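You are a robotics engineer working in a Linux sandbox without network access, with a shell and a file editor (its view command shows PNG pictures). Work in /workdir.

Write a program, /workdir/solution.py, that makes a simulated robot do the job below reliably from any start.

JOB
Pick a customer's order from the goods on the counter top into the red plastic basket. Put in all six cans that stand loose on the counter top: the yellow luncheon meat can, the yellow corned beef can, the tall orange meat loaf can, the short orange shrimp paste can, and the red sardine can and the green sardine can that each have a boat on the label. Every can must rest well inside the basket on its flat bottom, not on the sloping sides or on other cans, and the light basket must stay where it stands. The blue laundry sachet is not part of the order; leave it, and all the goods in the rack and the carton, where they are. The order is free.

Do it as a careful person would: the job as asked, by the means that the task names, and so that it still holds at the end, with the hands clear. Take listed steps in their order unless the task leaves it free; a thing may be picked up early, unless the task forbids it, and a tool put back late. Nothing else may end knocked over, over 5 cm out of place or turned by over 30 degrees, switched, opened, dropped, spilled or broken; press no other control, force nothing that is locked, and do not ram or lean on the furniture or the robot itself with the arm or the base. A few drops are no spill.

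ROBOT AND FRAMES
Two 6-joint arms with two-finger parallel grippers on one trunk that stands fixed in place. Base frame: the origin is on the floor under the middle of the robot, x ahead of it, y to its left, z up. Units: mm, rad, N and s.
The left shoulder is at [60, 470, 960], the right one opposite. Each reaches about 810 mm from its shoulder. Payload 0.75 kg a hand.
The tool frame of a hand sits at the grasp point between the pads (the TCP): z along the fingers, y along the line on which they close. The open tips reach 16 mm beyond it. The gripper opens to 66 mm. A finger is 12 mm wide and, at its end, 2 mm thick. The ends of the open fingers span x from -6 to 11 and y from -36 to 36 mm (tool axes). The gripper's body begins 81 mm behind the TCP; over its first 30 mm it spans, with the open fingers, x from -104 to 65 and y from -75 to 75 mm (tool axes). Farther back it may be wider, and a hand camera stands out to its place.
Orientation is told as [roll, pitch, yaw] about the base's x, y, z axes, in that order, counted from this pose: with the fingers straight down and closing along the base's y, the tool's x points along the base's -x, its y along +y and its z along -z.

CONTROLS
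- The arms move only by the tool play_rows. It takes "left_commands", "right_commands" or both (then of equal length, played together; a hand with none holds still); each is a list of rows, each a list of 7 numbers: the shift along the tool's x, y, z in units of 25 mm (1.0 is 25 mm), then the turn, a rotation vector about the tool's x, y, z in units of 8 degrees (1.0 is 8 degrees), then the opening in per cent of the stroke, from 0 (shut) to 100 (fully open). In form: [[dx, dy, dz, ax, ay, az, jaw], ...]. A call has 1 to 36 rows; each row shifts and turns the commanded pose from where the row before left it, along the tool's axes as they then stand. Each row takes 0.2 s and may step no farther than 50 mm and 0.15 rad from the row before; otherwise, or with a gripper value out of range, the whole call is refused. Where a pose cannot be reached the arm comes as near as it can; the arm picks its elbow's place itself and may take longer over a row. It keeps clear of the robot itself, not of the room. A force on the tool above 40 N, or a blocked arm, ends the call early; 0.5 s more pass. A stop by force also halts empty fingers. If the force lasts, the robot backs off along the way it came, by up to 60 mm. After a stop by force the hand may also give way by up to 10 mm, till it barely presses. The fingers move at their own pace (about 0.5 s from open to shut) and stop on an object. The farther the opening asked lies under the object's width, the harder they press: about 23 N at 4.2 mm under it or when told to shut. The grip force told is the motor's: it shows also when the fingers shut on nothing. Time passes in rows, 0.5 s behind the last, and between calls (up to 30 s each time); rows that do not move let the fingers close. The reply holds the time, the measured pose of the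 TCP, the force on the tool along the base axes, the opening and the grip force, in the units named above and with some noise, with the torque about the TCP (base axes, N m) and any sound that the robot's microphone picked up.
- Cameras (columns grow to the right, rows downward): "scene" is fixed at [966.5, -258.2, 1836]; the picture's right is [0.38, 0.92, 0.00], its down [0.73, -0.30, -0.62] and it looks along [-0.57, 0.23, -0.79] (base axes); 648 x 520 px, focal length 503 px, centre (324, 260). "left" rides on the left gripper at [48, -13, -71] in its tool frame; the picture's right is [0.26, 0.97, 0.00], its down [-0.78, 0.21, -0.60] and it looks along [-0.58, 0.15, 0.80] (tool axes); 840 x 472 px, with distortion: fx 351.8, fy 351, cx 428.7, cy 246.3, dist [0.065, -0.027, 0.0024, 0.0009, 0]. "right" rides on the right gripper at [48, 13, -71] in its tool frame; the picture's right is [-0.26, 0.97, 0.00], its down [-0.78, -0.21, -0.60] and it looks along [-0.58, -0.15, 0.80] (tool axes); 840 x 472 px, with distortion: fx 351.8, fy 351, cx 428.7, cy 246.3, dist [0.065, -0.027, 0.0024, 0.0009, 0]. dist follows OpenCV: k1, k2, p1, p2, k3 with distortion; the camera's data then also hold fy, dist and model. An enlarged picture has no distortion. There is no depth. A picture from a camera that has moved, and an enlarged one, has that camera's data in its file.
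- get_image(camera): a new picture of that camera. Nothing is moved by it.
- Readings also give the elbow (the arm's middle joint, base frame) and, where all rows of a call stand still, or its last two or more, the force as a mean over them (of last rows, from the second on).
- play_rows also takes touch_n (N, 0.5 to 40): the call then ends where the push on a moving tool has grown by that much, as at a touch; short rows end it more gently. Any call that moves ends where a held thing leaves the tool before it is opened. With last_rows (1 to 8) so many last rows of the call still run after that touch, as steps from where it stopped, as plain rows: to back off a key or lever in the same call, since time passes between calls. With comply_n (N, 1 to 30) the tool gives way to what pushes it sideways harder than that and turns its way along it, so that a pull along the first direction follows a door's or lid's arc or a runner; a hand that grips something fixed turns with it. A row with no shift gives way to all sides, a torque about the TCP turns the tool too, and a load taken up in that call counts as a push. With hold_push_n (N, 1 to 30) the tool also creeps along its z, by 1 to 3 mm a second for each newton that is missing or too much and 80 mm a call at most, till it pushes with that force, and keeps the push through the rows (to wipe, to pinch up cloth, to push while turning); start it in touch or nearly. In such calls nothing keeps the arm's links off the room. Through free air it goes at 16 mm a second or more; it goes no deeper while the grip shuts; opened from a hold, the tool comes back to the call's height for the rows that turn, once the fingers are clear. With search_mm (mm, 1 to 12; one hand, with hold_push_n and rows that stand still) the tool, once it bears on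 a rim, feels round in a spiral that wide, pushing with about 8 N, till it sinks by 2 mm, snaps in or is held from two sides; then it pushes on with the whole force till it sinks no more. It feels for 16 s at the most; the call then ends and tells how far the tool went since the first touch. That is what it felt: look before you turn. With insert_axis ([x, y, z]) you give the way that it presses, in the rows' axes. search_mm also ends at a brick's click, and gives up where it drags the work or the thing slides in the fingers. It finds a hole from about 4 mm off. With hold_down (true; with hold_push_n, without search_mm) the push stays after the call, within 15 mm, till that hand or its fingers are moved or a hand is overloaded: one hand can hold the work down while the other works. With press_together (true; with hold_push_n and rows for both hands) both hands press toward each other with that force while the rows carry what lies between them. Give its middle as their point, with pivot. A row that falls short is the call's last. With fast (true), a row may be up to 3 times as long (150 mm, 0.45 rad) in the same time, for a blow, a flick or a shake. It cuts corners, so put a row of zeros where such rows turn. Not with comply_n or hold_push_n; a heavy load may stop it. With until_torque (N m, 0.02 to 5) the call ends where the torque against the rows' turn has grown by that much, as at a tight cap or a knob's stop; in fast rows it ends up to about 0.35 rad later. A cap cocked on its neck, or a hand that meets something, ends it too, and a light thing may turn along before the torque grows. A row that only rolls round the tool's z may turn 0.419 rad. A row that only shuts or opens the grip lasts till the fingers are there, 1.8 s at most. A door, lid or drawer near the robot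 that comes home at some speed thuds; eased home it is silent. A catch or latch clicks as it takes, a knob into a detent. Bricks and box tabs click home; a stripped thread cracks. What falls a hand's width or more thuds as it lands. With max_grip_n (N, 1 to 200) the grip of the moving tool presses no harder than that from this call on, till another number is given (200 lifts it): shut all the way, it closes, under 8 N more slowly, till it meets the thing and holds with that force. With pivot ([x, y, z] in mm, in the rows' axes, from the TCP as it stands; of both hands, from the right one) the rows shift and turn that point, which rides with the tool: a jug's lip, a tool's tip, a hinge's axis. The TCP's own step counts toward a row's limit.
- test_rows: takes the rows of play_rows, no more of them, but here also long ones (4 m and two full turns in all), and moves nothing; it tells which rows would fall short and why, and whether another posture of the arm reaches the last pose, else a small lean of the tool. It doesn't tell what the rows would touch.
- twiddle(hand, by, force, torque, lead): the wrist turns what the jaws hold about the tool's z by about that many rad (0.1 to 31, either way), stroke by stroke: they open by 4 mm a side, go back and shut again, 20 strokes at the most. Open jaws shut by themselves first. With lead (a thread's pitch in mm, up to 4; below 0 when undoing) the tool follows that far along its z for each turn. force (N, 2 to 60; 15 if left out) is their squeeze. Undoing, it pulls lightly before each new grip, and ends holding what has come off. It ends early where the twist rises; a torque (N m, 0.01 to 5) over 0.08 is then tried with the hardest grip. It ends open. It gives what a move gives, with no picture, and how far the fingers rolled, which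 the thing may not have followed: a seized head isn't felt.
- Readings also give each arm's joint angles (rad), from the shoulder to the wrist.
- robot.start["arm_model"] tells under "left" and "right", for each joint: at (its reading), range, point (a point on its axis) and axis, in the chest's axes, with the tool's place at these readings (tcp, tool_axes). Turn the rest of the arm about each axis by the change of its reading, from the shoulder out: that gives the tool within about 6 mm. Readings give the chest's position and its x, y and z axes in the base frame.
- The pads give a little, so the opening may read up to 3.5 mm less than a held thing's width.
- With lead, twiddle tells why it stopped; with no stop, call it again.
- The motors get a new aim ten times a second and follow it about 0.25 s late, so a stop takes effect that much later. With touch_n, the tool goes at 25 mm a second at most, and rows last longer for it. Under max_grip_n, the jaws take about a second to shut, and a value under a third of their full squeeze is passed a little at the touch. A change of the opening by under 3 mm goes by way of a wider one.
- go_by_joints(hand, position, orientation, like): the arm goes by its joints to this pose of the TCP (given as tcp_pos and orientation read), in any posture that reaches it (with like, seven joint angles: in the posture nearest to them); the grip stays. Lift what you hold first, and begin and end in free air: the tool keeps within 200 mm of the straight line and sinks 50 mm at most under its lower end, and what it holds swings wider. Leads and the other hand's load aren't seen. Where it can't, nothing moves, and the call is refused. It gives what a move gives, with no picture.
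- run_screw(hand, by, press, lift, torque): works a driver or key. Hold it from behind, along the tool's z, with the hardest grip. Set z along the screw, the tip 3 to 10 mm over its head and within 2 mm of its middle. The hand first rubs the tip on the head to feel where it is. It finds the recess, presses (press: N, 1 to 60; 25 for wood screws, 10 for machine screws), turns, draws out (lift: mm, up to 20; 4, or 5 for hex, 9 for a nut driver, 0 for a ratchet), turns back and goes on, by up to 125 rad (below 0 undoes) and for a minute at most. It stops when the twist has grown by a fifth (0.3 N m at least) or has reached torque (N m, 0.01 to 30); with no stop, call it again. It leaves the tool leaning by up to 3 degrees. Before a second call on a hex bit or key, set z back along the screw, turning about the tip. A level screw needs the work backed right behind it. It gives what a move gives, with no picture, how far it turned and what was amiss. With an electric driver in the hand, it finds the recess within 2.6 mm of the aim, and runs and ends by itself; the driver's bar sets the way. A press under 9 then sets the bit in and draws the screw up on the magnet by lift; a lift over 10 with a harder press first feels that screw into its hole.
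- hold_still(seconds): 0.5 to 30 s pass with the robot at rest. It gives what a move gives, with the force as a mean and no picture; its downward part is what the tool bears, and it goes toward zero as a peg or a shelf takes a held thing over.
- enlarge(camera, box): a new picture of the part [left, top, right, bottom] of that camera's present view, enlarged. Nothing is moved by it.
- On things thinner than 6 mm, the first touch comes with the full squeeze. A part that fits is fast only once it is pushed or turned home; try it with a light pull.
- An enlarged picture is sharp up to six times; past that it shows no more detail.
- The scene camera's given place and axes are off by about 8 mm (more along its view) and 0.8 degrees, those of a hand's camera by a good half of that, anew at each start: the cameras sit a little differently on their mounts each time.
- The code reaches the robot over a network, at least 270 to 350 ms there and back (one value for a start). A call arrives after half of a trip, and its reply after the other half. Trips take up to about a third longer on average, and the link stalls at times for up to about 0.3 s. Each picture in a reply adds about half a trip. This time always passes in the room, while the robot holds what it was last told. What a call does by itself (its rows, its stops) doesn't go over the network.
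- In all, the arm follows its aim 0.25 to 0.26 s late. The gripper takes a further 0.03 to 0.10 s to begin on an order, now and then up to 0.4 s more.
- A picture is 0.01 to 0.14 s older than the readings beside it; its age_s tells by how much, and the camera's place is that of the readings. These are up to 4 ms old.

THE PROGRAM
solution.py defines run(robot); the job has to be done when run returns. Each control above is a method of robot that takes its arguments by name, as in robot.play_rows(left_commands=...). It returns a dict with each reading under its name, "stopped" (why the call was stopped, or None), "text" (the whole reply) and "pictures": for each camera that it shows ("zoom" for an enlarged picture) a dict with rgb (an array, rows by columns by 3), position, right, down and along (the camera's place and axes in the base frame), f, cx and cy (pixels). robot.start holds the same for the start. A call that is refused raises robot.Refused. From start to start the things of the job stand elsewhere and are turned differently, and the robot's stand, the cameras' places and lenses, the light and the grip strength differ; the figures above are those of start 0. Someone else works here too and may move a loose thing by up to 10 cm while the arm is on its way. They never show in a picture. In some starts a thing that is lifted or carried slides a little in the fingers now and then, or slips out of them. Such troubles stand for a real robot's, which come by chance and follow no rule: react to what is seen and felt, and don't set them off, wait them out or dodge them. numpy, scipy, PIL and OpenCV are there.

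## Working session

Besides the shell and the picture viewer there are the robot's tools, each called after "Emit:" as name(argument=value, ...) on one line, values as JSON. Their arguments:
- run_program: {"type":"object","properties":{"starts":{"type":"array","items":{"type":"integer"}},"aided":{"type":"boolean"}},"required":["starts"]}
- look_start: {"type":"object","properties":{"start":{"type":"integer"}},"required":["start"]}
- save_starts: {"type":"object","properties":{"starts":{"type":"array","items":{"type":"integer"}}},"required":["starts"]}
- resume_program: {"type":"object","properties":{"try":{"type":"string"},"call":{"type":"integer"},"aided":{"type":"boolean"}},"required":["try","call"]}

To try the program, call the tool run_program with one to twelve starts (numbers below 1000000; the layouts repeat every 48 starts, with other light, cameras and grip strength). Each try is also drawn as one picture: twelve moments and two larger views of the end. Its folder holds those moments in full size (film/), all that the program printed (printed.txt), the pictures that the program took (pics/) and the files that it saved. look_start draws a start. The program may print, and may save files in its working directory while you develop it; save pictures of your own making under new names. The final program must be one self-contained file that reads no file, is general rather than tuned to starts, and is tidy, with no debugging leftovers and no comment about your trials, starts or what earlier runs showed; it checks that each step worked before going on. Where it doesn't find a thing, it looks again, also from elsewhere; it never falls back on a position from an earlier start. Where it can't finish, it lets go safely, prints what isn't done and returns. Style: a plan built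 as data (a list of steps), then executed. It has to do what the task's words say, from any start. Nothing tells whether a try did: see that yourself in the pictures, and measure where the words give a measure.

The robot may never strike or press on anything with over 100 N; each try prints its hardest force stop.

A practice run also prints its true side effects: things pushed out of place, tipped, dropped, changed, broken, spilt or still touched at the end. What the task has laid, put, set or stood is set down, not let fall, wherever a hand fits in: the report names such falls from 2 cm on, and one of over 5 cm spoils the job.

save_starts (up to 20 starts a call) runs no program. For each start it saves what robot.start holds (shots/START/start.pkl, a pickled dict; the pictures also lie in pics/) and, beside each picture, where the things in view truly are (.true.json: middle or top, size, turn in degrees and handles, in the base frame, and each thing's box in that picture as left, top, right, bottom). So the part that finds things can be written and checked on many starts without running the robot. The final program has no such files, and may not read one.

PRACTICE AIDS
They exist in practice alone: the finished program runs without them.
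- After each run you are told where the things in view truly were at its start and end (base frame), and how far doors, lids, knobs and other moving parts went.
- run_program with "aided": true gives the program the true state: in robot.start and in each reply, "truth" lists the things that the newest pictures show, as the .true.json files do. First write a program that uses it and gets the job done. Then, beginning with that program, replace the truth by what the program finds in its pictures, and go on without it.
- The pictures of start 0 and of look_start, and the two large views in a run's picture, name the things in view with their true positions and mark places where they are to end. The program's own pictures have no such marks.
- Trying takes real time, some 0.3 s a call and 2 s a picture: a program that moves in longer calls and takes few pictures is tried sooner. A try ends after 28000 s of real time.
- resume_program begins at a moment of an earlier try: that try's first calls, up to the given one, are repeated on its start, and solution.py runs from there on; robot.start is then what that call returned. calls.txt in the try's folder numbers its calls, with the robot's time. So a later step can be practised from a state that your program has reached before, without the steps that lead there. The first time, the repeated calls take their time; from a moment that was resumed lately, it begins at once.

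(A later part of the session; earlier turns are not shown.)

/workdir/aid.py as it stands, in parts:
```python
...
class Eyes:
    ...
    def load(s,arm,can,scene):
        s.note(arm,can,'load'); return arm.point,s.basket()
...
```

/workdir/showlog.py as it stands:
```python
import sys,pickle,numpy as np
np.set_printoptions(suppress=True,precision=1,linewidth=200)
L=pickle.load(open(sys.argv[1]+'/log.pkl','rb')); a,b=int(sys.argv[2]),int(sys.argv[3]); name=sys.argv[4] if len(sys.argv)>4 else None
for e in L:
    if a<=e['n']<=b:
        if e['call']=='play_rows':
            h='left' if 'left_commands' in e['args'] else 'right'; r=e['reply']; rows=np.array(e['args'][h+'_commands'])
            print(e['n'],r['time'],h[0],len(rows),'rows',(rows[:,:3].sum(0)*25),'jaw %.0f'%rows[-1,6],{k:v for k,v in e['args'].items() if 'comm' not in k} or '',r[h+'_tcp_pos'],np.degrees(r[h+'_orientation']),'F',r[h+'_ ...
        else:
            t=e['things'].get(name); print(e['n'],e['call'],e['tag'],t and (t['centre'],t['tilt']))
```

```bash
cd /workdir; python3 showlog.py runs/008_start10 0 200 green | cut -c1-230; ls runs/008_start10 runs/008_start10/film
```

```text
1 4.2 l 17 rows [200.2 -81.4  65.7] jaw 100  [87.1, 255.4, 1118.9] [  0.6  -5.  -82.5] F [2.3, -10.4, 9.1] 66.0 
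2 8.4 r 17 rows [ 43.3 327.8  36.8] jaw 100  [87.3, -253.6, 1116.0] [-0.8 -4.3 82.9] F [2.0, 9.1, 8.1] 66.3 
3 get_image survey ([389.0, -186.0, 964.0], 0)
4 28.0 r 14 rows [-166.5 -365.1   40.8] jaw 100  [471.1, -176.2, 1100.7] [-0.2 -9.6 70.2] F [-19.9, -12.3, -13.2] 66.3 
5 get_image lid130 shrimp paste can ([389.0, -186.0, 964.0], 0)
6 30.2 r 5 rows [-24.6  -0.   76.4] jaw 100  [486.3, -143.2, 1030.6] [-0.1 -9.7 70.1] F [-5.2, -4.0, 1.7] 66.3 
7 get_image lid20 shrimp paste can ([389.0, -186.0, 964.0], 0)
8 32.3 r 4 rows [ 3.6  1.6 24.3] jaw 100  [485.4, -141.3, 996.3] [ 0.5 -8.9 69.7] F [11.9, 7.8, 5.2] 66.3 
9 get_image lid20 shrimp paste can ([389.0, -186.0, 964.0], 0)
10 34.0 r 2 rows [-0.9  0.1 -9.7] jaw 100  [484.6, -142.0, 1001.6] [ 0.6 -8.7 69.8] F [-9.1, -8.2, -8.0] 66.3 
11 get_image lid20 shrimp paste can ([389.0, -186.0, 964.0], 0)
12 36.2 r 5 rows [ 6.4 -0.4 37.1] jaw 100  [485.5, -141.2, 967.9] [ 0.4 -8.8 69.8] F [11.2, 7.6, 4.8] 66.3 
13 get_image lid12 shrimp paste can ([389.0, -186.0, 964.0], 0)
14 37.7 r 1 rows [1.6 0.2 3.7] jaw 100  [484.3, -142.5, 960.8] [ 0.6 -8.5 69.8] F [13.6, 10.3, 3.2] 66.3 
15 get_image lid12 shrimp paste can ([389.0, -186.0, 964.0], 0)
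16 39.6 r 2 rows [0. 0. 0.] jaw 0  [484.2, -142.7, 960.4] [ 0.6 -8.5 69.8] F [6.4, 4.5, 0.0] 52.8 
17 41.9 r 7 rows [ -19.3   -0.  -124.3] jaw 0  [484.0, -142.5, 1082.8] [  0.6 -12.3  69.9] F [15.7, 12.2, 7.9] 52.4 
18 43.7 r 5 rows [-5.7 98.8  1.1] jaw 0  [395.8, -102.6, 1078.5] [ 0.8 -7.5 70.1] F [19.1, 20.1, 9.7] 52.4 
19 get_image load shrimp paste can ([389.0, -186.0, 964.0], 0)
20 45.5 r 3 rows [ 6.   2.5 17.3] jaw 0  [392.3, -105.6, 1060.8] [ 0.8 -7.4 69.9] F [17.6, 19.3, 6.1] 52.4 
21 49.4 r 10 rows [11.9  0.3 74.5] jaw 0 {'touch_n': 7} [390.1, -106.1, 987.9] [ 0.6 -7.7 69.6] F [14.0, 14.8, 2.3] 52.4 
22 51.7 r 5 rows [ 3.8 -1.5 34.4] jaw 0 {'touch_n': 7} [391.6, -105.0, 966.1] [-0.1 -9.1 69.8] F [5.5, 6.2, 3.8] 52.4 
23 get_image down shrimp paste can ([389.0, -186.0, 964.0], 0)
24 53.5 r 2 rows [0. 0. 0.] jaw 100  [392.2, -105.5, 965.0] [-0.3 -9.  69.9] F [6.1, 6.0, 3.6] 65.8 
25 get_image open shrimp paste can ([389.0, -186.0, 964.0], 0)
26 56.2 r 7 rows [ -19.3    0.  -109.3] jaw 100  [391.7, -105.5, 1077.2] [-0.3 -9.3 69.9] F [-10.3, -12.1, -9.4] 65.8 
27 get_image left shrimp paste can ([389.0, -186.0, 964.0], 0)
28 57.9 r 2 rows [ -4.3   0.  -24.4] jaw 100  [391.1, -105.8, 1104.6] [-0.5 -9.7 70. ] F [-14.1, -15.9, -12.2] 65.8 
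29 61.1 r 12 rows [222.3 261.4 -44.4] jaw 100  [87.9, -251.5, 1117.1] [-0.5 -5.  83.2] F [2.4, 10.6, 5.6] 65.8 
30 65.6 l 18 rows [-370.5  -60.5  155.2] jaw 100  [312.6, -89.3, 1098.1] [  1.  -56.4 -10.8] F [-3.0, 24.2, -7.0] 66.0 
31 get_image lid130 shrimp paste can ([389.0, -186.0, 964.0], 0)
32 68.1 l 6 rows [ 16.5  -1.2 105.1] jaw 100  [388.4, -103.4, 1028.2] [  1.5 -58.9 -11.4] F [-5.5, 17.2, -1.0] 66.0 
33 get_image lid20 shrimp paste can ([389.0, -186.0, 964.0], 0)
34 69.9 l 3 rows [17.4 -1.1 14. ] jaw 100  [392.2, -105.3, 1006.4] [  1.2 -56.7 -11.1] F [-5.3, 13.9, 0.5] 66.0 
35 get_image lid20 shrimp paste can ([389.0, -186.0, 964.0], 0)
36 72.4 l 6 rows [35.2  0.1 23.6] jaw 100  [391.7, -105.7, 959.4] [  1.4 -52.5 -11.2] F [3.3, -10.8, 4.3] 66.0 
37 get_image lid12 shrimp paste can ([389.0, -186.0, 964.0], 0)
38 74.3 l 2 rows [0. 0. 0.] jaw 0  [392.2, -105.5, 959.2] [  1.7 -52.7 -11.4] F [3.1, -13.8, 5.5] 52.6 
39 76.6 l 7 rows [-99.9   0.  -75.1] jaw 0  [383.0, -108.4, 1058.2] [  6.9 -67.6 -16.3] F [1.2, 2.4, -8.2] 52.5 
40 77.8 l 2 rows [-16.4  -0.   -8.4] jaw 0  [381.1, -108.2, 1075.6] [  9.1 -71.1 -18.5] F [9.1, -36.6, 2.9] 52.5 
41 81.2 l 12 rows [ -5.8 123.4  14.4] jaw 0  [473.1, -3.8, 1092.2] [ -1.1 -51.  -69. ] F [-8.6, 5.9, -9.1] 52.5 
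42 get_image load shrimp paste can ([389.0, -186.0, 964.0], 0)
43 83.5 l 5 rows [26.2  0.1 20.2] jaw 0  [473.4, -4.0, 1064.3] [ -0.6 -51.2 -69.8] F [11.8, -11.0, 4.1] 52.5 
44 87.4 l 10 rows [61.7 -0.4 46.4] jaw 0 {'touch_n': 7} [471.1, -1.5, 1001.6] [  0.5 -52.5 -70.7] F [2.4, -2.7, 5.6] 52.5 
45 88.8 l 2 rows [10.2  0.5 10.4] jaw 0 {'touch_n': 7} [474.0, -3.9, 986.9] [  0.4 -52.4 -70.6] F [1.0, -0.4, 4.6] 52.5 
46 91.2 l 4 rows [25.9 -1.4 18.3] jaw 0 {'touch_n': 7} [474.3, -4.6, 970.1] [  1.4 -53.9 -71.2] F [0.1, 0.3, 0.0] 52.5 stopped in row 4 (left hand): the force on the tool changed by as much as was asked; the c
47 92.6 l 2 rows [13.6 -1.8  6.7] jaw 0 {'touch_n': 7} [474.0, -4.7, 970.0] [  1.4 -54.  -71.4] F [-5.4, 2.4, -2.2] 52.5 stopped in row 2 (left hand): the force on the tool changed by as much as was asked; the c
48 94.0 l 2 rows [13.5 -1.5  6.6] jaw 0 {'touch_n': 7} [474.1, -4.5, 970.0] [  1.4 -54.  -71.4] F [-5.7, 3.4, -2.1] 52.5 stopped in row 2 (left hand): the force on the tool changed by as much as was asked; the c
49 95.4 l 2 rows [13.4 -1.7  6.7] jaw 0 {'touch_n': 7} [474.2, -4.3, 970.0] [  1.4 -54.  -71.4] F [-6.0, 3.4, -1.6] 52.5 stopped in row 2 (left hand): the force on the tool changed by as much as was asked; the c
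50 get_image down shrimp paste can ([389.0, -186.0, 964.0], 0)
51 97.3 l 2 rows [0. 0. 0.] jaw 91  [474.2, -4.1, 970.0] [  1.6 -53.9 -71.6] F [-0.7, -0.8, 0.0] 60.5 
52 get_image open shrimp paste can ([389.0, -186.0, 964.0], 0)
53 99.9 l 6 rows [-84.7   0.  -63.8] jaw 91  [474.0, -2.6, 1056.3] [  0.1 -52.1 -70.2] F [-0.8, 0.3, -8.7] 60.5 
54 100.9 l 1 rows [-10.1  -0.   -7.6] jaw 91  [474.4, -3.7, 1071.3] [  0.1 -52.3 -70.1] F [-1.6, 2.4, -8.7] 60.5 
55 get_image left shrimp paste can ([389.0, -186.0, 964.0], 0)
56 102.5 l 2 rows [-24.5  -0.  -18.5] jaw 91  [473.5, -3.6, 1103.7] [  0.2 -52.3 -70.2] F [-2.4, 2.9, -9.0] 60.5 
57 106.8 l 17 rows [ 301.  -316.2 -168.6] jaw 91  [85.7, 257.3, 1110.6] [  1.8  -6.8 -83.4] F [1.7, -8.0, 5.3] 60.5 
58 get_image survey ([389.0, -186.0, 964.0], 0)
59 115.0 l 12 rows [-67.3 220.2  40.2] jaw 100  [302.6, 308.2, 1096.2] [ -0.1 -29.4 -30.3] F [6.4, -6.5, 7.8] 66.1 
60 get_image lid130 luncheon meat can ([389.0, -186.0, 964.0], 0)
61 117.1 l 4 rows [-43.3  -0.   65.2] jaw 100  [359.2, 277.1, 1059.5] [ -0.2 -29.6 -30.2] F [-9.4, 4.8, -4.4] 66.1 
62 get_image lid20 luncheon meat can ([389.0, -186.0, 964.0], 0)
63 119.0 l 3 rows [ 3.8 -1.2 20.4] jaw 100  [367.8, 271.3, 1048.3] [ -0.3 -30.5 -30.2] F [0.2, -0.1, 6.6] 66.1 
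64 get_image lid20 luncheon meat can ([389.0, -186.0, 964.0], 0)
65 120.7 l 2 rows [ 7.7 -0.4  5.6] jaw 100  [365.5, 272.3, 1036.7] [ -0.3 -30.2 -30.2] F [3.4, 0.3, 7.0] 66.1 
66 get_image lid20 luncheon meat can ([389.0, -186.0, 964.0], 0)
67 122.9 l 5 rows [19.7 -0.1 33.6] jaw 100  [365.4, 272.6, 999.8] [ -0.4 -30.3 -29.8] F [1.2, -0.1, 7.1] 66.1 
68 get_image lid12 luncheon meat can ([389.0, -186.0, 964.0], 0)
69 124.8 l 2 rows [0. 0. 0.] jaw 0  [365.8, 272.4, 999.5] [ -0.4 -30.5 -29.8] F [-0.1, -0.9, 6.3] 52.8 
70 127.0 l 7 rows [ -59.   -0. -111.] jaw 0  [363.9, 273.9, 1108.0] [ -0.2 -27.9 -29.7] F [1.8, -0.2, -11.1] 52.5 
71 128.0 l 1 rows [-4.7  0.  -8.9] jaw 0  [363.7, 274.1, 1119.3] [ -0.2 -28.  -29.7] F [0.2, -0.7, -10.0] 52.5 
72 130.7 l 9 rows [-127.9 -109.4   67.8] jaw 0  [482.7, 130.3, 1134.6] [ -1.2 -31.5  10.3] F [-16.6, 19.9, -17.3] 52.5 
73 get_image load luncheon meat can ([389.0, -186.0, 964.0], 0)
74 132.9 l 5 rows [12.7 -2.1 33.6] jaw 0  [489.4, 125.9, 1095.3] [ -0.3 -28.7   9.7] F [8.1, -10.1, 7.0] 52.5 
75 134.6 l 9 rows [32.7  2.3 59.8] jaw 0 {'touch_n': 7} [491.3, 124.4, 1069.9] [  0.7 -28.1   9.1] F [11.5, -14.1, 5.2] 52.5 stopped in row 3 (left hand): the force on the tool changed by as much as was asked; the c
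76 135.8 l 6 rows [21.5  2.9 37.1] jaw 0 {'touch_n': 7} [491.0, 125.0, 1065.9] [  0.8 -27.8   9.4] F [-12.1, 13.7, -12.2] 52.5 stopped in row 2 (left hand): the force on the tool changed by as much as was asked; the c
77 137.1 l 5 rows [19.1  2.2 33.8] jaw 0 {'touch_n': 7} [490.7, 125.0, 1061.6] [  1.2 -27.6   9.2] F [-11.8, 12.6, -11.3] 52.5 stopped in row 2 (left hand): the force on the tool changed by as much as was asked; the c
78 138.4 l 5 rows [16.6  1.6 30.3] jaw 0 {'touch_n': 7} [491.0, 124.4, 1055.6] [  1.3 -27.6   9.1] F [-4.4, 5.9, -7.3] 52.5 stopped in row 2 (left hand): the force on the tool changed by as much as was asked; the c
79 get_image down luncheon meat can ([389.0, -186.0, 964.0], 0)
80 140.3 l 2 rows [0. 0. 0.] jaw 91  [491.0, 124.4, 1055.9] [  1.2 -27.6   9.1] F [1.8, -1.7, -2.0] 59.5 
81 get_image open luncheon meat can ([389.0, -186.0, 964.0], 0)
82 142.1 l 2 rows [ -9.4  -0.  -17.7] jaw 91  [490.1, 126.1, 1084.5] [  0.1 -28.3   9.8] F [-15.8, 17.6, -12.3] 59.5 
83 get_image left luncheon meat can ([389.0, -186.0, 964.0], 0)
84 143.6 l 1 rows [ -8.2   0.  -15.5] jaw 91  [490.1, 126.3, 1104.6] [ -0.1 -28.4   9.9] F [-18.2, 19.9, -13.7] 59.5 
85 148.3 l 19 rows [ 403.4 -101.3 -162.1] jaw 91  [88.5, 253.5, 1126.4] [  1.4  -5.5 -83.2] F [2.2, -10.6, 6.9] 59.5 
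86 get_image survey ([389.0, -186.0, 964.0], 0)
87 155.5 r 14 rows [-225.4 -335.6   99.8] jaw 100  [471.8, -267.2, 1097.1] [ -0.7 -33.5  21. ] F [-12.7, -6.5, -5.5] 65.8 
88 get_image lid130 meat loaf can ([389.0, -186.0, 964.0], 0)
89 157.8 r 5 rows [-41.5  -0.   77.8] jaw 100  [545.7, -239.8, 1060.5] [ -1.  -39.9  21.2] F [-14.1, -6.2, -3.3] 65.8 
90 get_image lid20 meat loaf can ([389.0, -186.0, 964.0], 0)
91 159.7 r 3 rows [12.1 -4.1 17. ] jaw 100  [552.4, -242.1, 1044.2] [ -0.6 -40.9  20.6] F [0.4, 0.5, 6.8] 65.8 
92 get_image lid20 meat loaf can ([389.0, -186.0, 964.0], 0)
93 162.1 r 6 rows [33.1  0.3 32.8] jaw 100  [551.2, -243.6, 997.4] [ -0.5 -40.9  20.5] F [1.1, 0.9, 6.8] 65.8 
94 get_image lid12 meat loaf can ([389.0, -186.0, 964.0], 0)
95 164.5 r 2 rows [0. 0. 0.] jaw 0  [551.0, -243.8, 996.7] [ -0.6 -40.8  20.6] F [-2.3, -0.4, 6.4] 52.8 
96 166.7 r 7 rows [-82.5  -0.  -94.9] jaw 0  [554.1, -241.9, 1093.7] [ -0.8 -37.8  20.6] F [2.0, 1.4, -10.1] 52.8 
97 167.9 r 2 rows [-14.1  -0.  -16.3] jaw 0  [553.8, -242.4, 1121.4] [ -0.7 -38.5  20.3] F [-3.2, -1.7, -11.0] 52.8 
98 172.0 r 16 rows [-76.6 290.2  70.9] jaw 0  [474.8, 49.5, 1132.3] [ -1.  -49.4  50.6] F [-4.9, -6.7, -1.5] 52.4 
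99 get_image load meat loaf can ([389.0, -186.0, 964.0], 0)
100 174.3 r 5 rows [24.1 -0.3 26.8] jaw 0  [477.2, 53.4, 1096.4] [ -1.  -45.2  50.7] F [2.8, 5.2, 5.5] 52.4 
101 176.1 r 10 rows [44.7 -1.  56.7] jaw 0 {'touch_n': 7} [477.3, 53.5, 1088.1] [ -0.9 -43.7  50.6] F [-16.8, -21.8, -12.1] 52.4 stopped in row 4 (right hand): the force on the tool changed by as much as was asked; the 
102 177.8 r 8 rows [38.4 -1.  51.1] jaw 0 {'touch_n': 7} [476.7, 54.3, 1086.4] [ -0.6 -42.2  50.8] F [-17.2, -20.3, -12.4] 52.4 stopped in row 4 (right hand): the force on the tool changed by as much as was asked; the 
103 179.6 r 8 rows [36.1 -2.2 50.9] jaw 0 {'touch_n': 7} [478.6, 55.2, 1072.5] [ -0.8 -39.9  50.9] F [-10.8, -11.5, -4.5] 52.4 stopped in row 4 (right hand): the force on the tool changed by as much as was asked; the 
104 180.9 r 7 rows [27.  -1.1 40.4] jaw 0 {'touch_n': 7} [478.7, 55.1, 1066.4] [ -0.9 -39.1  51. ] F [-8.0, -10.6, -4.7] 52.4 stopped in row 2 (right hand): the force on the tool changed by as much as was asked; the 
105 get_image down meat loaf can ([389.0, -186.0, 964.0], 0)
106 182.6 r 2 rows [0. 0. 0.] jaw 91  [478.4, 54.8, 1069.2] [ -0.9 -39.4  51. ] F [-3.2, -4.7, -1.7] 60.6 
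107 get_image open meat loaf can ([389.0, -186.0, 964.0], 0)
108 get_image left meat loaf can ([389.0, -186.0, 964.0], 0)
109 184.7 r 2 rows [-22.6   0.  -23.7] jaw 91  [481.4, 58.7, 1082.1] [ -0.9 -42.2  51. ] F [0.1, -0.5, -5.0] 60.6 
110 185.7 r 1 rows [-9.4  0.  -8.8] jaw 91  [482.3, 59.3, 1087.4] [ -0.9 -43.2  51. ] F [2.4, 2.4, -5.8] 60.6 
111 186.9 r 18 rows [ 409.2  233.8 -199.5] jaw 91  [458.3, 52.7, 1091.2] [ -0.5 -38.5  52.1] F [3.8, 5.4, -5.9] 60.6 
112 get_image survey ([389.0, -186.0, 964.0], 0)
113 195.1 l 16 rows [-226.1  396.6   50.7] jaw 100  [503.5, 319.3, 1110.6] [  0.3 -10.4 -20.4] F [-18.4, 5.9, -12.8] 65.6 
114 get_image lid130 red ([389.0, -186.0, 964.0], 0)
115 196.9 l 3 rows [-30.4  -0.   43.2] jaw 100  [539.1, 307.9, 1074.8] [  0.3  -9.9 -20.3] F [-19.8, 7.0, -9.5] 65.6 
116 get_image lid20 red ([389.0, -186.0, 964.0], 0)
117 199.2 l 5 rows [ 7.5  0.7 34.3] jaw 100  [542.3, 306.8, 1026.7] [  0.3  -9.  -20.4] F [20.7, -7.1, 6.2] 65.6 
118 get_image lid20 red ([389.0, -186.0, 964.0], 0)
119 200.9 l 2 rows [  2.5   0.6 -13.7] jaw 100  [537.2, 308.9, 1030.7] [  0.3  -8.2 -20.3] F [0.0, -1.3, -8.7] 65.6 
120 get_image lid20 red ([389.0, -186.0, 964.0], 0)
121 202.6 l 2 rows [-2.3  0.4 -8.8] jaw 100  [537.9, 309.6, 1045.4] [  0.3  -8.7 -20.2] F [-4.7, 1.1, -8.4] 65.6 
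122 get_image lid20 red ([389.0, -186.0, 964.0], 0)
123 205.1 l 6 rows [ 8.  -0.5 47. ] jaw 100  [539.8, 309.9, 1001.5] [  0.3  -8.8 -20.2] F [19.4, -6.3, 4.6] 65.6 
124 get_image lid12 red ([389.0, -186.0, 964.0], 0)
125 206.6 l 1 rows [ 2.  -1.5  3.5] jaw 100  [538.1, 308.7, 995.2] [  0.3  -8.6 -20.3] F [21.2, -6.2, 4.4] 65.6 
126 get_image lid12 red ([389.0, -186.0, 964.0], 0)
127 208.4 l 2 rows [0. 0. 0.] jaw 0  [537.8, 308.7, 995.3] [  0.3  -8.6 -20.3] F [16.8, -5.3, 0.7] 52.7 
128 210.7 l 7 rows [ -21.8    0.  -123.8] jaw 0  [534.1, 309.9, 1133.9] [  0.3 -10.  -20.2] F [-24.1, 8.8, -18.4] 52.7 
129 213.2 l 9 rows [ -13.5 -190.5    2.4] jaw 0  [438.1, 150.6, 1113.8] [  0.1  -7.8 -58.7] F [26.6, -18.7, 14.6] 52.7 
130 get_image load red ([389.0, -186.0, 964.0], 0)
131 214.9 l 2 rows [ 3.5 -9.2 -0.6] jaw 0  [432.3, 152.1, 1114.3] [  0.2  -7.8 -57.2] F [28.6, -15.3, 14.4] 52.7 
132 get_image load red ([389.0, -186.0, 964.0], 0)
133 216.4 l 1 rows [-0.6 -5.   0.1] jaw 0  [430.7, 151.7, 1114.5] [  0.3  -7.9 -56.3] F [26.3, -11.6, 11.4] 52.7 
134 get_image load red ([389.0, -186.0, 964.0], 0)
135 218.2 l 3 rows [ 2.4 -3.5 19.3] jaw 0  [418.8, 140.0, 1095.3] [  0.1  -7.7 -59.8] F [20.8, -19.0, 11.6] 52.7 
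136 222.1 l 10 rows [15.4 12.8 70.6] jaw 0 {'touch_n': 7} [425.9, 148.9, 1024.1] [  0.   -7.8 -60. ] F [18.0, -15.4, 3.9] 52.7 
137 224.3 l 5 rows [ 4.7  2.4 32.7] jaw 0 {'touch_n': 7} [428.6, 150.4, 999.5] [  0.4  -8.8 -60.1] F [14.1, -11.8, 6.4] 52.7 
138 get_image down red ([389.0, -186.0, 964.0], 0)
139 226.2 l 2 rows [0. 0. 0.] jaw 91  [428.7, 150.3, 999.4] [  0.4  -8.9 -60.1] F [11.2, -9.9, 4.2] 59.7 
140 get_image open red ([389.0, -186.0, 964.0], 0)
141 228.4 l 5 rows [-13.3   0.  -75.4] jaw 91  [426.6, 152.2, 1078.6] [  0.5  -9.4 -60.3] F [-11.1, 10.1, -8.7] 59.7 
142 get_image left red ([389.0, -186.0, 964.0], 0)
143 230.1 l 2 rows [ -4.1   0.  -23. ] jaw 91  [425.4, 153.5, 1106.8] [  0.7  -9.8 -60.2] F [-17.7, 15.3, -14.6] 59.7 
144 233.5 l 13 rows [ 214.5 -289.6  -50.4] jaw 91  [88.6, 252.0, 1123.8] [  1.   -5.  -83.3] F [1.5, -10.5, 6.7] 59.7 
145 get_image survey ([389.0, -186.0, 964.0], 0)
146 236.2 r 10 rows [-131.9 -218.4   57.6] jaw 100  [454.4, 50.4, 1108.7] [ -0.5 -39.9  52. ] F [-1.3, -0.2, -0.6] 66.0 
147 get_image lid130 green ([389.0, -186.0, 964.0], 0)
148 237.6 r 4 rows [-43.3   0.   65.2] jaw 100  [454.6, 50.6, 1109.2] [ -0.5 -40.   52. ] F [-0.1, -1.0, 0.4] 66.0 
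149 get_image lid20 green ([389.0, -186.0, 964.0], 0)
150 246.1 r 36 rows [ 208.2 -138.5  -33.1] jaw 100  [452.0, -173.8, 1001.8] [  1.2 -41.   50.2] F [13.1, 10.1, 4.0] 66.0 
151 247.1 r 1 rows [ 3.  -0.6 -0.5] jaw 100  [450.7, -175.9, 1001.7] [  1.2 -41.2  50.1] F [12.3, 8.8, 5.5] 66.0 
152 get_image lid20 green ([383.0, -195.0, 964.0], 0)
153 250.6 r 11 rows [ 38.8  28.9 -63.7] jaw 100  [386.6, -215.8, 1020.3] [  0.3 -40.8  51.1] F [12.6, 6.9, -0.7] 66.0 
154 get_image lid20 green ([344.0, -224.0, 965.0], 6)
155 get_image trouble green ([344.0, -224.0, 965.0], 6)
156 252.7 r 2 rows [0. 0. 0.] jaw 100  [386.1, -215.8, 1020.4] [  0.4 -40.8  51. ] F [11.1, 6.1, -1.2] 66.0 
157 254.5 r 5 rows [-38.3   0.  -72. ] jaw 100  [373.2, -230.8, 1094.5] [  0.6 -40.1  51.3] F [2.8, 2.2, -7.8] 66.0 
158 257.3 r 10 rows [-74.  254.9  21.4] jaw 100  [169.0, -87.4, 1110.0] [-10.  -15.2  96.2] F [-1.9, -12.5, -9.0] 66.0 
159 get_image survey ([349.0, -224.0, 964.0], 0)
160 261.3 r 10 rows [ -79.  -198.7   42.7] jaw 100  [372.2, -54.8, 1124.9] [ -0.4 -40.7  51.9] F [-8.8, -12.3, -6.2] 66.0 
161 get_image lid130 green ([349.0, -224.0, 964.0], 0)
162 263.4 r 4 rows [-43.3   0.   65.2] jaw 100  [421.4, 4.0, 1104.3] [ -0.2 -41.1  51.5] F [-13.5, -15.6, -8.0] 66.0 
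163 get_image lid20 green ([349.0, -224.0, 964.0], 0)
164 271.9 r 36 rows [ 205.7 -127.9  -37.3] jaw 100  [413.2, -210.8, 998.0] [  1.5 -41.4  49.8] F [11.2, 9.5, 5.1] 66.0 
165 272.9 r 1 rows [ 2.9 -0.2 -0.6] jaw 100  [412.2, -212.5, 997.6] [  1.8 -41.7  49.4] F [11.1, 9.3, 7.3] 66.0 
166 get_image lid20 green ([341.0, -237.0, 964.0], 0)
167 276.3 r 11 rows [ 42.3  27.  -70.2] jaw 100  [344.2, -259.5, 1017.1] [  0.4 -41.   51.2] F [11.7, 6.2, 0.6] 66.0 
168 get_image lid20 green ([429.0, 151.0, 967.0], 0)
169 get_image trouble green ([429.0, 151.0, 967.0], 0)
170 278.5 r 2 rows [0. 0. 0.] jaw 100  [343.2, -259.9, 1017.2] [  0.4 -40.9  51.3] F [10.1, 6.7, -1.0] 66.0 
171 280.3 r 5 rows [-39.8   0.  -74.9] jaw 100  [327.6, -276.2, 1094.1] [  0.8 -40.4  51.2] F [2.2, 2.9, -7.8] 66.0 
172 283.1 r 10 rows [-132.3  229.1   53.2] jaw 100  [167.8, -86.7, 1109.5] [ -9.7 -15.3  96.2] F [-3.0, -12.5, -8.8] 66.0 
173 get_image survey ([429.0, 151.0, 967.0], 0)
174 288.0 l 17 rows [-233.5  436.5   90.5] jaw 100  [510.6, 407.7, 1108.9] [  0.1 -27.7  -0.6] F [-14.0, 2.8, -7.0] 65.5 
175 get_image lid130 corned beef can ([429.0, 151.0, 967.0], 0)
176 290.0 l 4 rows [-43.3   0.   65.2] jaw 100  [581.7, 408.1, 1074.4] [  0.  -27.8  -0.1] F [-17.2, 2.5, -5.9] 65.5 
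177 get_image lid20 corned beef can ([429.0, 151.0, 967.0], 0)
178 292.3 l 5 rows [17.8  1.9 29.8] jaw 100  [583.4, 407.8, 1039.9] [ -0.2 -28.2  -0.4] F [6.2, -1.9, 6.1] 65.5 
179 get_image lid20 corned beef can ([429.0, 151.0, 967.0], 0)
180 294.8 l 6 rows [22.8  2.2 35.6] jaw 100  [579.2, 410.9, 999.0] [ -0.2 -28.4  -0.4] F [3.7, -0.7, 6.0] 65.5 
181 get_image lid12 corned beef can ([429.0, 151.0, 967.0], 0)
182 296.6 l 2 rows [0. 0. 0.] jaw 0  [579.2, 411.4, 998.6] [ -0.3 -28.4   0. ] F [1.3, -0.1, 5.6] 52.7 
183 298.8 l 7 rows [ -59.    0. -111.] jaw 0  [577.4, 412.9, 1116.3] [  0.1 -27.7   0.1] F [-18.1, 2.5, -12.8] 52.7 
184 303.4 l 19 rows [ 143.2 -351.1  -76.1] jaw 0  [413.3, 60.3, 1116.5] [  0.9 -28.1  -0.8] F [-14.6, 24.6, -16.4] 52.5 
185 get_image load corned beef can ([429.0, 151.0, 967.0], 0)
186 305.3 l 3 rows [ 9.2  1.6 15.7] jaw 0  [416.0, 56.3, 1080.6] [  2.9 -27.1  -1.6] F [16.3, -27.9, 10.2] 52.5 
187 308.3 l 7 rows [27.3  3.1 47. ] jaw 0 {'touch_n': 7} [412.4, 61.3, 1026.4] [  2.8 -26.9  -1.6] F [13.9, -24.7, 3.8] 52.5 
188 310.5 l 5 rows [13.5 -1.7 29.2] jaw 0 {'touch_n': 7} [413.8, 61.6, 1003.1] [  2.1 -27.6  -1.4] F [10.5, -18.9, 5.8] 52.5 
189 get_image down corned beef can ([429.0, 151.0, 967.0], 0)
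190 312.4 l 2 rows [0. 0. 0.] jaw 91  [414.0, 61.8, 1000.8] [  2.1 -27.6  -1.5] F [10.6, -17.0, 3.5] 59.7 
191 get_image open corned beef can ([429.0, 151.0, 967.0], 0)
192 314.7 l 5 rows [-35.3   0.  -66.4] jaw 91  [413.4, 64.6, 1087.8] [  0.8 -28.4  -0.5] F [-11.6, 18.2, -10.4] 59.7 
193 get_image left corned beef can ([429.0, 151.0, 967.0], 0)
194 319.3 l 17 rows [ 354.6  -44.5 -156.1] jaw 91  [89.2, 250.6, 1123.9] [  1.4  -5.2 -82.9] F [1.4, -10.2, 7.1] 59.7 
195 get_image survey ([429.0, 151.0, 967.0], 0)
runs/008_start10:
calls.txt
film
film.png
log.pkl
pics
printed.txt
solution.py

runs/008_start10/film:
00_0s.png
01_34s.png
02_52s.png
03_78s.png
04_100s.png
05_115s.png
06_148s.png
07_167s.png
08_198s.png
09_246s.png
10_283s.png
11_320s.png
```

```bash
cd /workdir; sed -n '104,116p' runs/008_start10/calls.txt | cut -c1-400; python3 - <<'E'
import pickle,numpy as np
np.set_printoptions(suppress=True,precision=2,linewidth=200)
L=pickle.load(open('runs/008_start10/log.pkl','rb'))
for n in (109,110,111,146,148):
    e=L[n-1]; print(n,e['reply']); print(np.array(e['args']['right_commands']))
E
```

```text
104 180.9 s play_rows
105 181.2 s get_image
106 182.6 s play_rows
107 182.9 s get_image
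108 183.3 s get_image
109 184.7 s play_rows
110 185.7 s play_rows
111 186.9 s play_rows
112 187.2 s get_image
113 195.1 s play_rows
114 195.4 s get_image
115 196.9 s play_rows
116 197.2 s get_image
109 {'stopped': None, 'time': 184.7, 'left_tcp_pos': [87.8, 255.8, 1126.0], 'left_orientation': [0.021, -0.094, -1.454], 'left_contact_force': [-1.1, -0.3, -0.2], 'left_moment': [0.02, -0.09, 0.06], 'left_grip_width': 59.5, 'left_finger_force': 0.0, 'left_joint angles': [1.461, -0.506, 0.0, 1.829, -0.021, 1.726, 0.003], 'left_elbow': [48.7, 562.4, 1248.4], 'right_tcp_pos': [481.4, 58.7, 1082.1], 'right_orientation': [-0.016, -0.736, 0.89], 'right_contact_force': [0.1, -0.5, -5.0], 'right_moment': [0.11, -0.09, 0.02], 'right_grip_width': 60.6, 'right_finger_force': 0.1, 'right_joint angles': [0.906, 0.887, 0.0, 0.248, -0.028, 1.271, 0.017], 'right_elbow': [226.9, -256.5, 1104.5], "right joints allow a turn about the tool's z of": [2.967, -2.967], 'chest position': [0.2, 0.0, 959.9], 'chest axes': [[1.0, 0.0, 0.0], [0.0, 1.0, 0.0], [0.0, 0.0, 1.0]]}
[[-0.44  0.   -0.48  0.   -0.27 -0.   90.91]
 [-0.46  0.   -0.47  0.   -0.28  0.   90.91]]
110 {'stopped': None, 'time': 185.7, 'left_tcp_pos': [87.8, 255.8, 1126.0], 'left_orientation': [0.021, -0.094, -1.454], 'left_contact_force': [-0.2, 0.2, -0.1], 'left_moment': [0.03, -0.09, 0.05], 'left_grip_width': 59.5, 'left_finger_force': 0.1, 'left_joint angles': [1.461, -0.506, 0.0, 1.829, -0.021, 1.726, 0.003], 'left_elbow': [48.7, 562.4, 1248.4], 'right_tcp_pos': [482.3, 59.3, 1087.4], 'right_orientation': [-0.016, -0.754, 0.89], 'right_contact_force': [2.4, 2.4, -5.8], 'right_moment': [-0.18, 0.11, 0.01], 'right_grip_width': 60.6, 'right_finger_force': 0.0, 'right_joint angles': [0.906, 0.888, 0.0, 0.232, -0.028, 1.269, 0.017], 'right_elbow':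 [226.7, -257.2, 1105.2], "right joints allow a turn about the tool's z of": [0.0, 0.0], 'chest position': [0.2, 0.0, 959.9], 'chest axes': [[1.0, 0.0, 0.0], [0.0, 1.0, 0.0], [0.0, 0.0, 1.0]]}
[[-0.38  0.   -0.35 -0.   -0.22 -0.   90.91]]
111 {'stopped': None, 'time': 186.9, 'left_tcp_pos': [87.9, 255.8, 1126.0], 'left_orientation': [0.021, -0.094, -1.454], 'left_contact_force': [-0.3, 0.3, 1.1], 'left_moment': [0.05, -0.07, 0.08], 'left_grip_width': 59.5, 'left_finger_force': 0.1, 'left_joint angles': [1.461, -0.506, 0.0, 1.829, -0.021, 1.726, 0.003], 'left_elbow': [48.7, 562.4, 1248.4], 'right_tcp_pos': [458.3, 52.7, 1091.2], 'right_orientation': [-0.009, -0.672, 0.909], 'right_contact_force': [3.8, 5.4, -5.9], 'right_moment': [0.26, -0.27, -0.06], 'right_grip_width': 60.6, 'right_finger_force': 0.0, 'right_joint angles': [0.925, 0.855, 0.0, 0.246, -0.021, 1.368, 0.016], 'right_elbow': [220.0, -259.0, 1110.4], 'right hand out of reach, approached as far as the arm can': 'row 2 (row 2: the arm is stretched; short by 8.0 mm and 0.035 rad)', "right joints allow a turn about the tool's z of": [2.967, -2.967], 'chest position': [0.2, 0.0, 959.9], 'chest axes': [[1.0, 0.0, 0.0], [0.0, 1.0, 0.0], [0.0, 0.0, 1.0]]}
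[[ 0.34  0.4  -0.4  -0.09  0.44 -0.08 90.91]
 [ 0.41  0.44 -0.43 -0.09  0.45 -0.09 90.91]
 [ 0.52  0.51 -0.48 -0.1   0.51 -0.12 90.91]
 [ 0.67  0.61 -0.54 -0.11  0.2  -0.15 90.91]
 [ 0.83  0.7  -0.62 -0.13  0.24 -0.19 90.91]
 [ 1.    0.78 -0.7  -0.15  0.29 -0.23 90.91]
 [ 1.15  0.82 -0.74 -0.15  0.32 -0.26 90.91]
 [ 1.28  0.83 -0.74 -0.15  0.35 -0.29 90.91]
 [ 1.37  0.8  -0.71 -0.14  0.36 -0.31 90.91]
 [ 1.4   0.73 -0.63 -0.13  0.36 -0.32 90.91]
 [ 1.37  0.64 -0.54 -0.11  0.35 -0.31 90.91]
 [ 1.28  0.54 -0.43 -0.09  0.32 -0.29 90.91]
 [ 1.15  0.44 -0.33 -0.06  0.29 -0.26 90.91]
 [ 0.99  0.34 -0.24 -0.05  0.24 -0.22 90.91]
 [ 0.83  0.26 -0.17 -0.03  0.2  -0.19 90.91]
 [ 0.68  0.2  -0.12 -0.02  0.17 -0.15 90.91]
 [ 0.57  0.16 -0.09 -0.02  0.14 -0.13 90.91]
 [ 0.51  0.14 -0.07 -0.01  0.12 -0.12 90.91]]
146 {'stopped': None, 'time': 236.2, 'left_tcp_pos': [88.6, 252.9, 1123.5], 'left_orientation': [0.017, -0.085, -1.456], 'left_contact_force': [2.6, -10.1, 5.7], 'left_moment': [-0.38, 0.09, -0.09], 'left_grip_width': 59.7, 'left_finger_force': 0.1, 'left_joint angles': [1.457, -0.494, 0.0, 1.829, -0.017, 1.723, -0.002], 'left_elbow': [49.9, 561.9, 1253.1], 'right_tcp_pos': [454.4, 50.4, 1108.7], 'right_orientation': [-0.009, -0.696, 0.907], 'right_contact_force': [-1.3, -0.2, -0.6], 'right_moment': [-0.21, 0.04, 0.03], 'right_grip_width': 66.0, 'right_finger_force': 0.0, 'right_joint angles': [0.93, 0.846, 0.0, 0.209, -0.024, 1.391, 0.021], 'right_elbow': [216.9, -260.6, 1114.5], 'right hand out of reach, approached as far as the arm can': 'row 1 (row 1: the arm is stretched; short by 10.0 mm and 0.035 rad)', "right joints allow a turn about the tool's z of": [2.967, -2.967], 'chest position': [0.2, 0.0, 959.9], 'chest axes': [[1.0, 0.0, 0.0], [0.0, 1.0, 0.0], [0.0, 0.0, 1.0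]]}
[[ -0.31  -0.35   0.07   0.03  -0.15   0.28 100.  ]
 [ -0.41  -0.49   0.11   0.05  -0.2    0.38 100.  ]
 [ -0.56  -0.73   0.16   0.09  -0.28   0.53 100.  ]
 [ -0.7   -1.01   0.24   0.15  -0.36   0.68 100.  ]
 [ -0.77  -1.25   0.31   0.21  -0.41   0.76 100.  ]
 [ -0.75  -1.34   0.35   0.25  -0.41   0.75 100.  ]
 [ -0.65  -1.25   0.35   0.26  -0.36   0.65 100.  ]
 [ -0.5   -1.01   0.3    0.22  -0.28   0.49 100.  ]
 [ -0.36  -0.74   0.23   0.17  -0.2    0.34 100.  ]
 [ -0.27  -0.57   0.18   0.13  -0.15   0.25 100.  ]]
148 {'stopped': None, 'time': 237.6, 'left_tcp_pos': [88.5, 253.1, 1123.4], 'left_orientation': [0.017, -0.085, -1.456], 'left_contact_force': [2.4, -8.2, 4.5], 'left_moment': [-0.31, 0.08, -0.09], 'left_grip_width': 59.7, 'left_finger_force': 0.1, 'left_joint angles': [1.457, -0.494, 0.0, 1.829, -0.019, 1.723, -0.002], 'left_elbow': [49.9, 561.9, 1253.1], 'right_tcp_pos': [454.6, 50.6, 1109.2], 'right_orientation': [-0.009, -0.698, 0.908], 'right_contact_force': [-0.1, -1.0, 0.4], 'right_moment': [-0.38, 0.23, -0.02], 'right_grip_width': 66.0, 'right_finger_force': 0.0, 'right_joint angles': [0.929, 0.846, 0.0, 0.208, -0.023, 1.389, 0.021], 'right_elbow': [216.9, -260.6, 1114.5], 'right hand out of reach, approached as far as the arm can': 'row 1 (row 1: the arm is stretched; short by 12.0 mm and 0.0 rad)', "right joints allow a turn about the tool's z of": [2.967, -2.967], 'chest position': [0.2, 0.0, 959.9], 'chest axes': [[1.0, 0.0, 0.0], [0.0, 1.0, 0.0], [0.0, 0.0, 1.0]]}
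[[ -0.3    0.     0.44   0.     0.     0.   100.  ]
 [ -0.57   0.     0.86   0.     0.     0.   100.  ]
 [ -0.57  -0.     0.86   0.     0.     0.   100.  ]
 [ -0.3   -0.     0.44   0.     0.     0.   100.  ]]
```

```bash
cd /workdir; python3 - <<'E'
import pickle,numpy as np
np.set_printoptions(suppress=True,precision=3,linewidth=200)
S=pickle.load(open('shots/10/start.pkl','rb'))
for h in('left','right'):
    m=S['arm_model'][h]; print(h, {k:v for k,v in m.items() if k!='joints'} if isinstance(m,dict) else type(m))
    for j in m['joints']: print(j)
print({k:v for k,v in S.items() if k not in('pictures','text','arm_model','truth')})
E
```

```text
left {'at': [0.85748, 0.09687, 0.0, 0.98681, 0.00017, 2.06734, 0.85539], 'range': [[-3.05433, 3.05433], [-1.81514, 1.22173], [0.0, 0.0], [0.03491, 3.10669], [-3.05433, 3.05433], [-1.8326, 2.19911], [-3.05433, 3.05433]], 'point': [[60.0, 470.0, -48.0], [60.0, 470.0, 0.0], [60.0, 470.0, 0.0], [117.8, 403.2, 292.8], [233.4, 269.6, 386.4], [291.3, 202.8, 433.2], [290.6, 203.5, 328.5]], 'axis': [[0.0, 0.0, -1.0], [0.7562, 0.6544, 0.0], [0.0, 0.0, 0.0], [0.7562, 0.6544, 0.0], [-0.5783, 0.6682, -0.468], [0.7563, 0.6543, -0.0002], [0.0063, -0.007, 1.0]], 'slides': [False, False, False, False, False, False, False], 'tcp': [290.1, 204.1, 233.5], 'tool_axes': [[-1.0, 0.0014, 0.0055], [0.0015, 1.0, 0.0069], [-0.0055, 0.007, -1.0]]}Traceback (most recent call last):
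  File "<stdin>", line 6, in <module>
KeyError: 'joints'
```

```bash
cd /workdir; cat > kin.py <<'E'
import numpy as np
from scipy.spatial.transform import Rotation as Rot
SH={'left':np.array([60,470,960.]),'right':np.array([60,-470,960.])}
def Ry(a): return Rot.from_rotvec([0,a,0]).as_matrix()
def Rz(a): return Rot.from_rotvec([0,0,a]).as_matrix()
def fk(h,q):
    A=Rz(-q[0])@Ry(q[1]); e=SH[h]+A@[60,0,300]; B=A@Ry(q[2]); w=e+B@[0,0,300]
    T=B@Rz(-q[3])@Ry(q[4])@Rz(-q[5]); return w+200*T[:,2],T
def ik(h,p,T):
    w=p-200*T[:,2]-SH[h]; q0=-np.arctan2(w[1],w[0]); r=np.hypot(w[0],w[1]); d=np.hypot(r,w[2]); U=np.hypot(60,300); o=np.arctan2(60,300)
    c=np.clip((d*d-U*U-300**2)/(2*U*300),-1,1); e=np.arccos(c)
    q1=np.arctan2(r,w[2])-np.arctan2(300*np.sin(e),U+300*np.cos(e))-o; q2=e+o
    M=(Rz(-q0)@Ry(q1+q2)).T@T
    a,b,c=Rot.from_matrix(M).as_euler('ZYZ')
    return np.array([q0,q1,q2,-a,b,-c])
def six(j): return np.delete(np.array(j),2)
def axes(o): return Rot.from_euler('xyz',o).as_matrix()@np.diag([-1.,1,-1])
E
python3 - <<'E'
import pickle,numpy as np
from kin import *
np.set_printoptions(suppress=True,precision=1,linewidth=200)
for run,s in(('008_start10',10),):
  S=pickle.load(open(f'shots/{s}/start.pkl','rb')); L=pickle.load(open(f'runs/{run}/log.pkl','rb'))
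  for h in('left','right'):
    q=six(S[h+'_joint angles']); p,T=fk(h,q); print(h,p-S[h+'_tcp_pos'],np.degrees(Rot.from_matrix(T.T@axes(S[h+'_orientation'])).as_rotvec()), 1000*(ik(h,p,T)-q))
    p=np.array(S[h+'_tcp_pos']); T=axes(S[h+'_orientation']); qp=ik(h,p,T)
    for e in L:
        if e['call']!='play_rows' or h+'_commands' not in e['args']: continue
        if e['reply']['stopped']: break
        d=np.zeros(6)
        for r in np.array(e['args'][h+'_commands']):
            p=p+T@r[:3]*25; T=T@Rot.from_rotvec(r[3:6]*np.radians(8)).as_matrix(); qc=ik(h,p,T)
            dq=qc-qp; d=np.where((np.sign(dq)==np.sign(d))|(abs(dq)<1e-6),d+dq,dq); qp=qc
        qr=six(e['reply'][h+'_joint angles'])
        print(e['n'],'q',np.degrees(qr),'  ',' '.join('%5.0f/%-5.0f'%(1000*a,1000*b) for a,b in zip(d,qr-qc)),np.array(e['reply'][h+'_tcp_pos'])-p)
E
```

```text
left [ 0.9 -0.7 -0.5] [-0. -0.  0.] [0. 0. 0. 0. 0. 0.]
1 q [ 83.4 -29.  106.2  -0.6  98.    0.8]      592/5      -611/11      867/-1       23/-9     -357/0      -855/14    [ 1.2 -1.7 -1.5]
30 q [ 80.5  42.7  34.1 -52.7  82.1  67.6]       64/-0     1253/8         7/-17    -921/1      -150/9      1189/-9    [-0.6  0.1  0.2]
32 q [ 73.6  50.4  34.7 -54.5  70.8  70.6]     -123/3       141/2        -0/-7      -44/7      -199/11       56/-12   [-2.6  0.4  1.4]
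34 q [ 73.   52.   34.5 -52.6  70.1  70.8]      -11/3        27/3        -3/-10      40/1       -10/7        -3/-8    [-1.4 -0.   1.8]
36 q [ 72.3  53.7  37.9 -49.7  67.7  72.9]        0/1         0/15       71/-24     -17/10      -44/11       56/-16   [-0.7 -1.  -2.8]
38 q [ 72.3  53.7  38.  -50.   67.7  72.9]        0/1         0/15        0/-22       0/4         0/11        0/-16   [-0.2 -0.8 -3. ]
39 q [ 75.7  50.2  34.6 -64.2  70.8  72.8]       61/-1      -95/49       -1/-10    -264/10       -1/4        45/-7    [  1.5  -4.7 -28.8]
40 q [ 76.2  49.2  35.3 -67.9  70.5  73.7]       10/-3      -13/45       -0/1       -61/7        -3/1        14/-6    [  1.8  -4.8 -29.6]
41 q [ 42.2  26.7  60.2  28.9  49.5 -37.5]     -598/2        21/22      -35/5      1702/-7      138/3     -1955/9     [  0.7  -1.4 -15.7]
43 q [ 42.2  26.7  65.6  31.7  44.8 -41.9]       -0/2         1/24      114/-15      54/-12     -96/17      -79/11    [  0.9  -1.5 -10.5]
44 q [ 42.1  27.4  77.2  42.   33.8 -55.2]       -0/1        41/-4      194/-8      182/-14    -187/12     -231/9     [-1.1  0.6  3.9]
45 q [ 42.1  29.   77.4  43.8  32.5 -57.3]        1/-1       22/2        14/-18      38/-20     -26/16      -44/17    [ 0.6 -0.   3.6]
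right [ 0.8 -0.9 -0.4] [-0.2 -0.   0.2] [-0. -0.  0. -0. -0. -0.]
2 q [ 83.6 -28.4 106.3  -0.8  97.8   0.5]    -1449/2909   -183/25      275/-3        2/-14    -200/5         3/9     [ 1.4  2.9 -4.4]
4 q [ 33.3  28.7  41.2   5.7 102.3 -35.3]      874/1157   1015/7     -1128/-12    -108/208     185/10      616/-1232 [-1.1  0.9  0.1]
6 q [ 35.5  32.9  47.9   5.4  91.2 -34.2]      -45/1240     70/9       124/-19       9/194    -198/16      -23/-1190 [ 1.3 -1.5  0.9]
8 q [ 35.7  33.   54.3   5.3  85.7 -34.2]       -3/1247    -15/26      107/-14      -0/193     -93/12        6/-1196 [ 1.7 -0.8 -8.8]
10 q [ 35.7  32.9  53.3   5.3  86.9 -34.2]        1/1246      0/24      -32/0         0/193      32/1        -3/-1194 [  1.3  -0.8 -13.2]
12 q [ 35.7  32.9  59.7   5.3  80.3 -34.8]        0/1246      1/27      131/-18      -2/194    -127/12       13/-1217 [ 1.8 -0.1 -9.3]
14 q [ 35.7  32.9  61.1   5.3  79.3 -34.9]        1/1245     -3/30       18/-13      -0/195     -15/10        2/-1221 [  1.1  -0.6 -12.5]
16 q [ 35.7  32.9  61.2   5.3  79.2 -34.9]        0/1245      0/30        0/-11       0/195       0/8         0/-1221 [  1.   -0.8 -12.9]
17 q [ 34.9  35.1  34.    7.6 101.  -33. ]       20/1211    -43/34        2/-7      -48/281     -13/8         5/-1154 [  1.8   2.5 -16.2]
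18 q [ 46.1  25.7  50.4   3.8  97.4 -23.5]     -202/1608   -180/50      296/-11      75/138    -129/10     -174/-814  [  4.5   3.2 -20.8]
20 q [ 46.1  23.6  57.3   3.7  92.7 -23.4]       -3/1611    -37/50      121/-11       1/137     -83/11        4/-815  [  4.3   2.  -20.4]
21 q [ 46.3  22.3  73.3   3.7  77.6 -24. ]       -2/1616      4/43      277/-9       -2/138    -260/8        17/-843  [  2.    0.  -17.9]
22 q [ 46.3  22.2  77.7   3.7  71.8 -24.5]        1/1615     24/17       79/-11      -2/140    -102/9         9/-861  [ 1.3 -0.5 -5.2]
24 q [ 46.3  22.2  77.9   3.5  71.5 -24.5]        0/1615      0/17        0/-7        0/136       0/4         0/-861  [ 1.9 -1.  -6.3]
26 q [ 46.3  22.2  56.5   3.4  92.7 -23.2]        0/1615     25/8      -386/5        -0/131     376/-2      -27/-811  [ 1.4 -0.8 -5.1]
28 q [ 46.3  23.6  48.7   3.4  98.6 -22.9]        0/1615     32/1      -136/6        -1/131     104/-3       -7/-798  [ 0.8 -1.  -2.5]
29 q [ 83.2 -28.4 106.1  -0.5  97.4  -0.1]     -643/2902   -932/25     1014/-6       72/-9      108/-2     -398/-2    [ 2.   5.  -3.3]
87 q [28.3 -1.9 91.5 -5.6 57.3  9.1]      968/976     478/9      -255/-6       88/-186   -716/14     -159/318   [-2.   3.  -3.3]
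89 q [27.1 10.2 85.7 -6.8 44.7  9.4]       20/935     213/7       -98/-9       18/-225   -231/24       -5/328   [-3.3  3.  -2.7]
91 q [26.5 11.2 87.9 -6.8 40.5  9.6]       10/914      15/9        50/-20      -3/-222    -65/16        5/326   [0.1 3.9 1.8]
93 q [26.4 12.9 94.8 -8.3 32.  11.4]       -2/914      26/13      123/-22      27/-275   -148/16      -33/390   [2.3 3.2 1.4]
95 q [26.3 12.9 94.8 -8.1 31.9 11.2]        0/912       0/13        0/-22       0/-271      0/14        0/386   [2.1 3.  0.7]
96 q [26.4 12.4 75.4 -5.4 54.7  7.7]        1/914       4/54     -356/-5      -48/-176    404/9        64/262   [  5.2   5.1 -28. ]
97 q [26.4 12.4 70.4 -5.2 59.   7.4]        0/914      10/44      -86/-6       -4/-169     76/8         7/249   [  4.9   4.7 -21.9]
98 q [52.  37.9 32.2 -2.3 60.6  2. ]     -449/1810     -2/38       13/-44     -52/-66    -206/32       87/68    [  1.3   3.4 -10.7]
100 q [52.  41.  31.6 -2.2 62.4  1.9]        1/1809     53/40        2/-42      -3/-60      37/26        2/64    [  0.7   4.1 -10.8]
```

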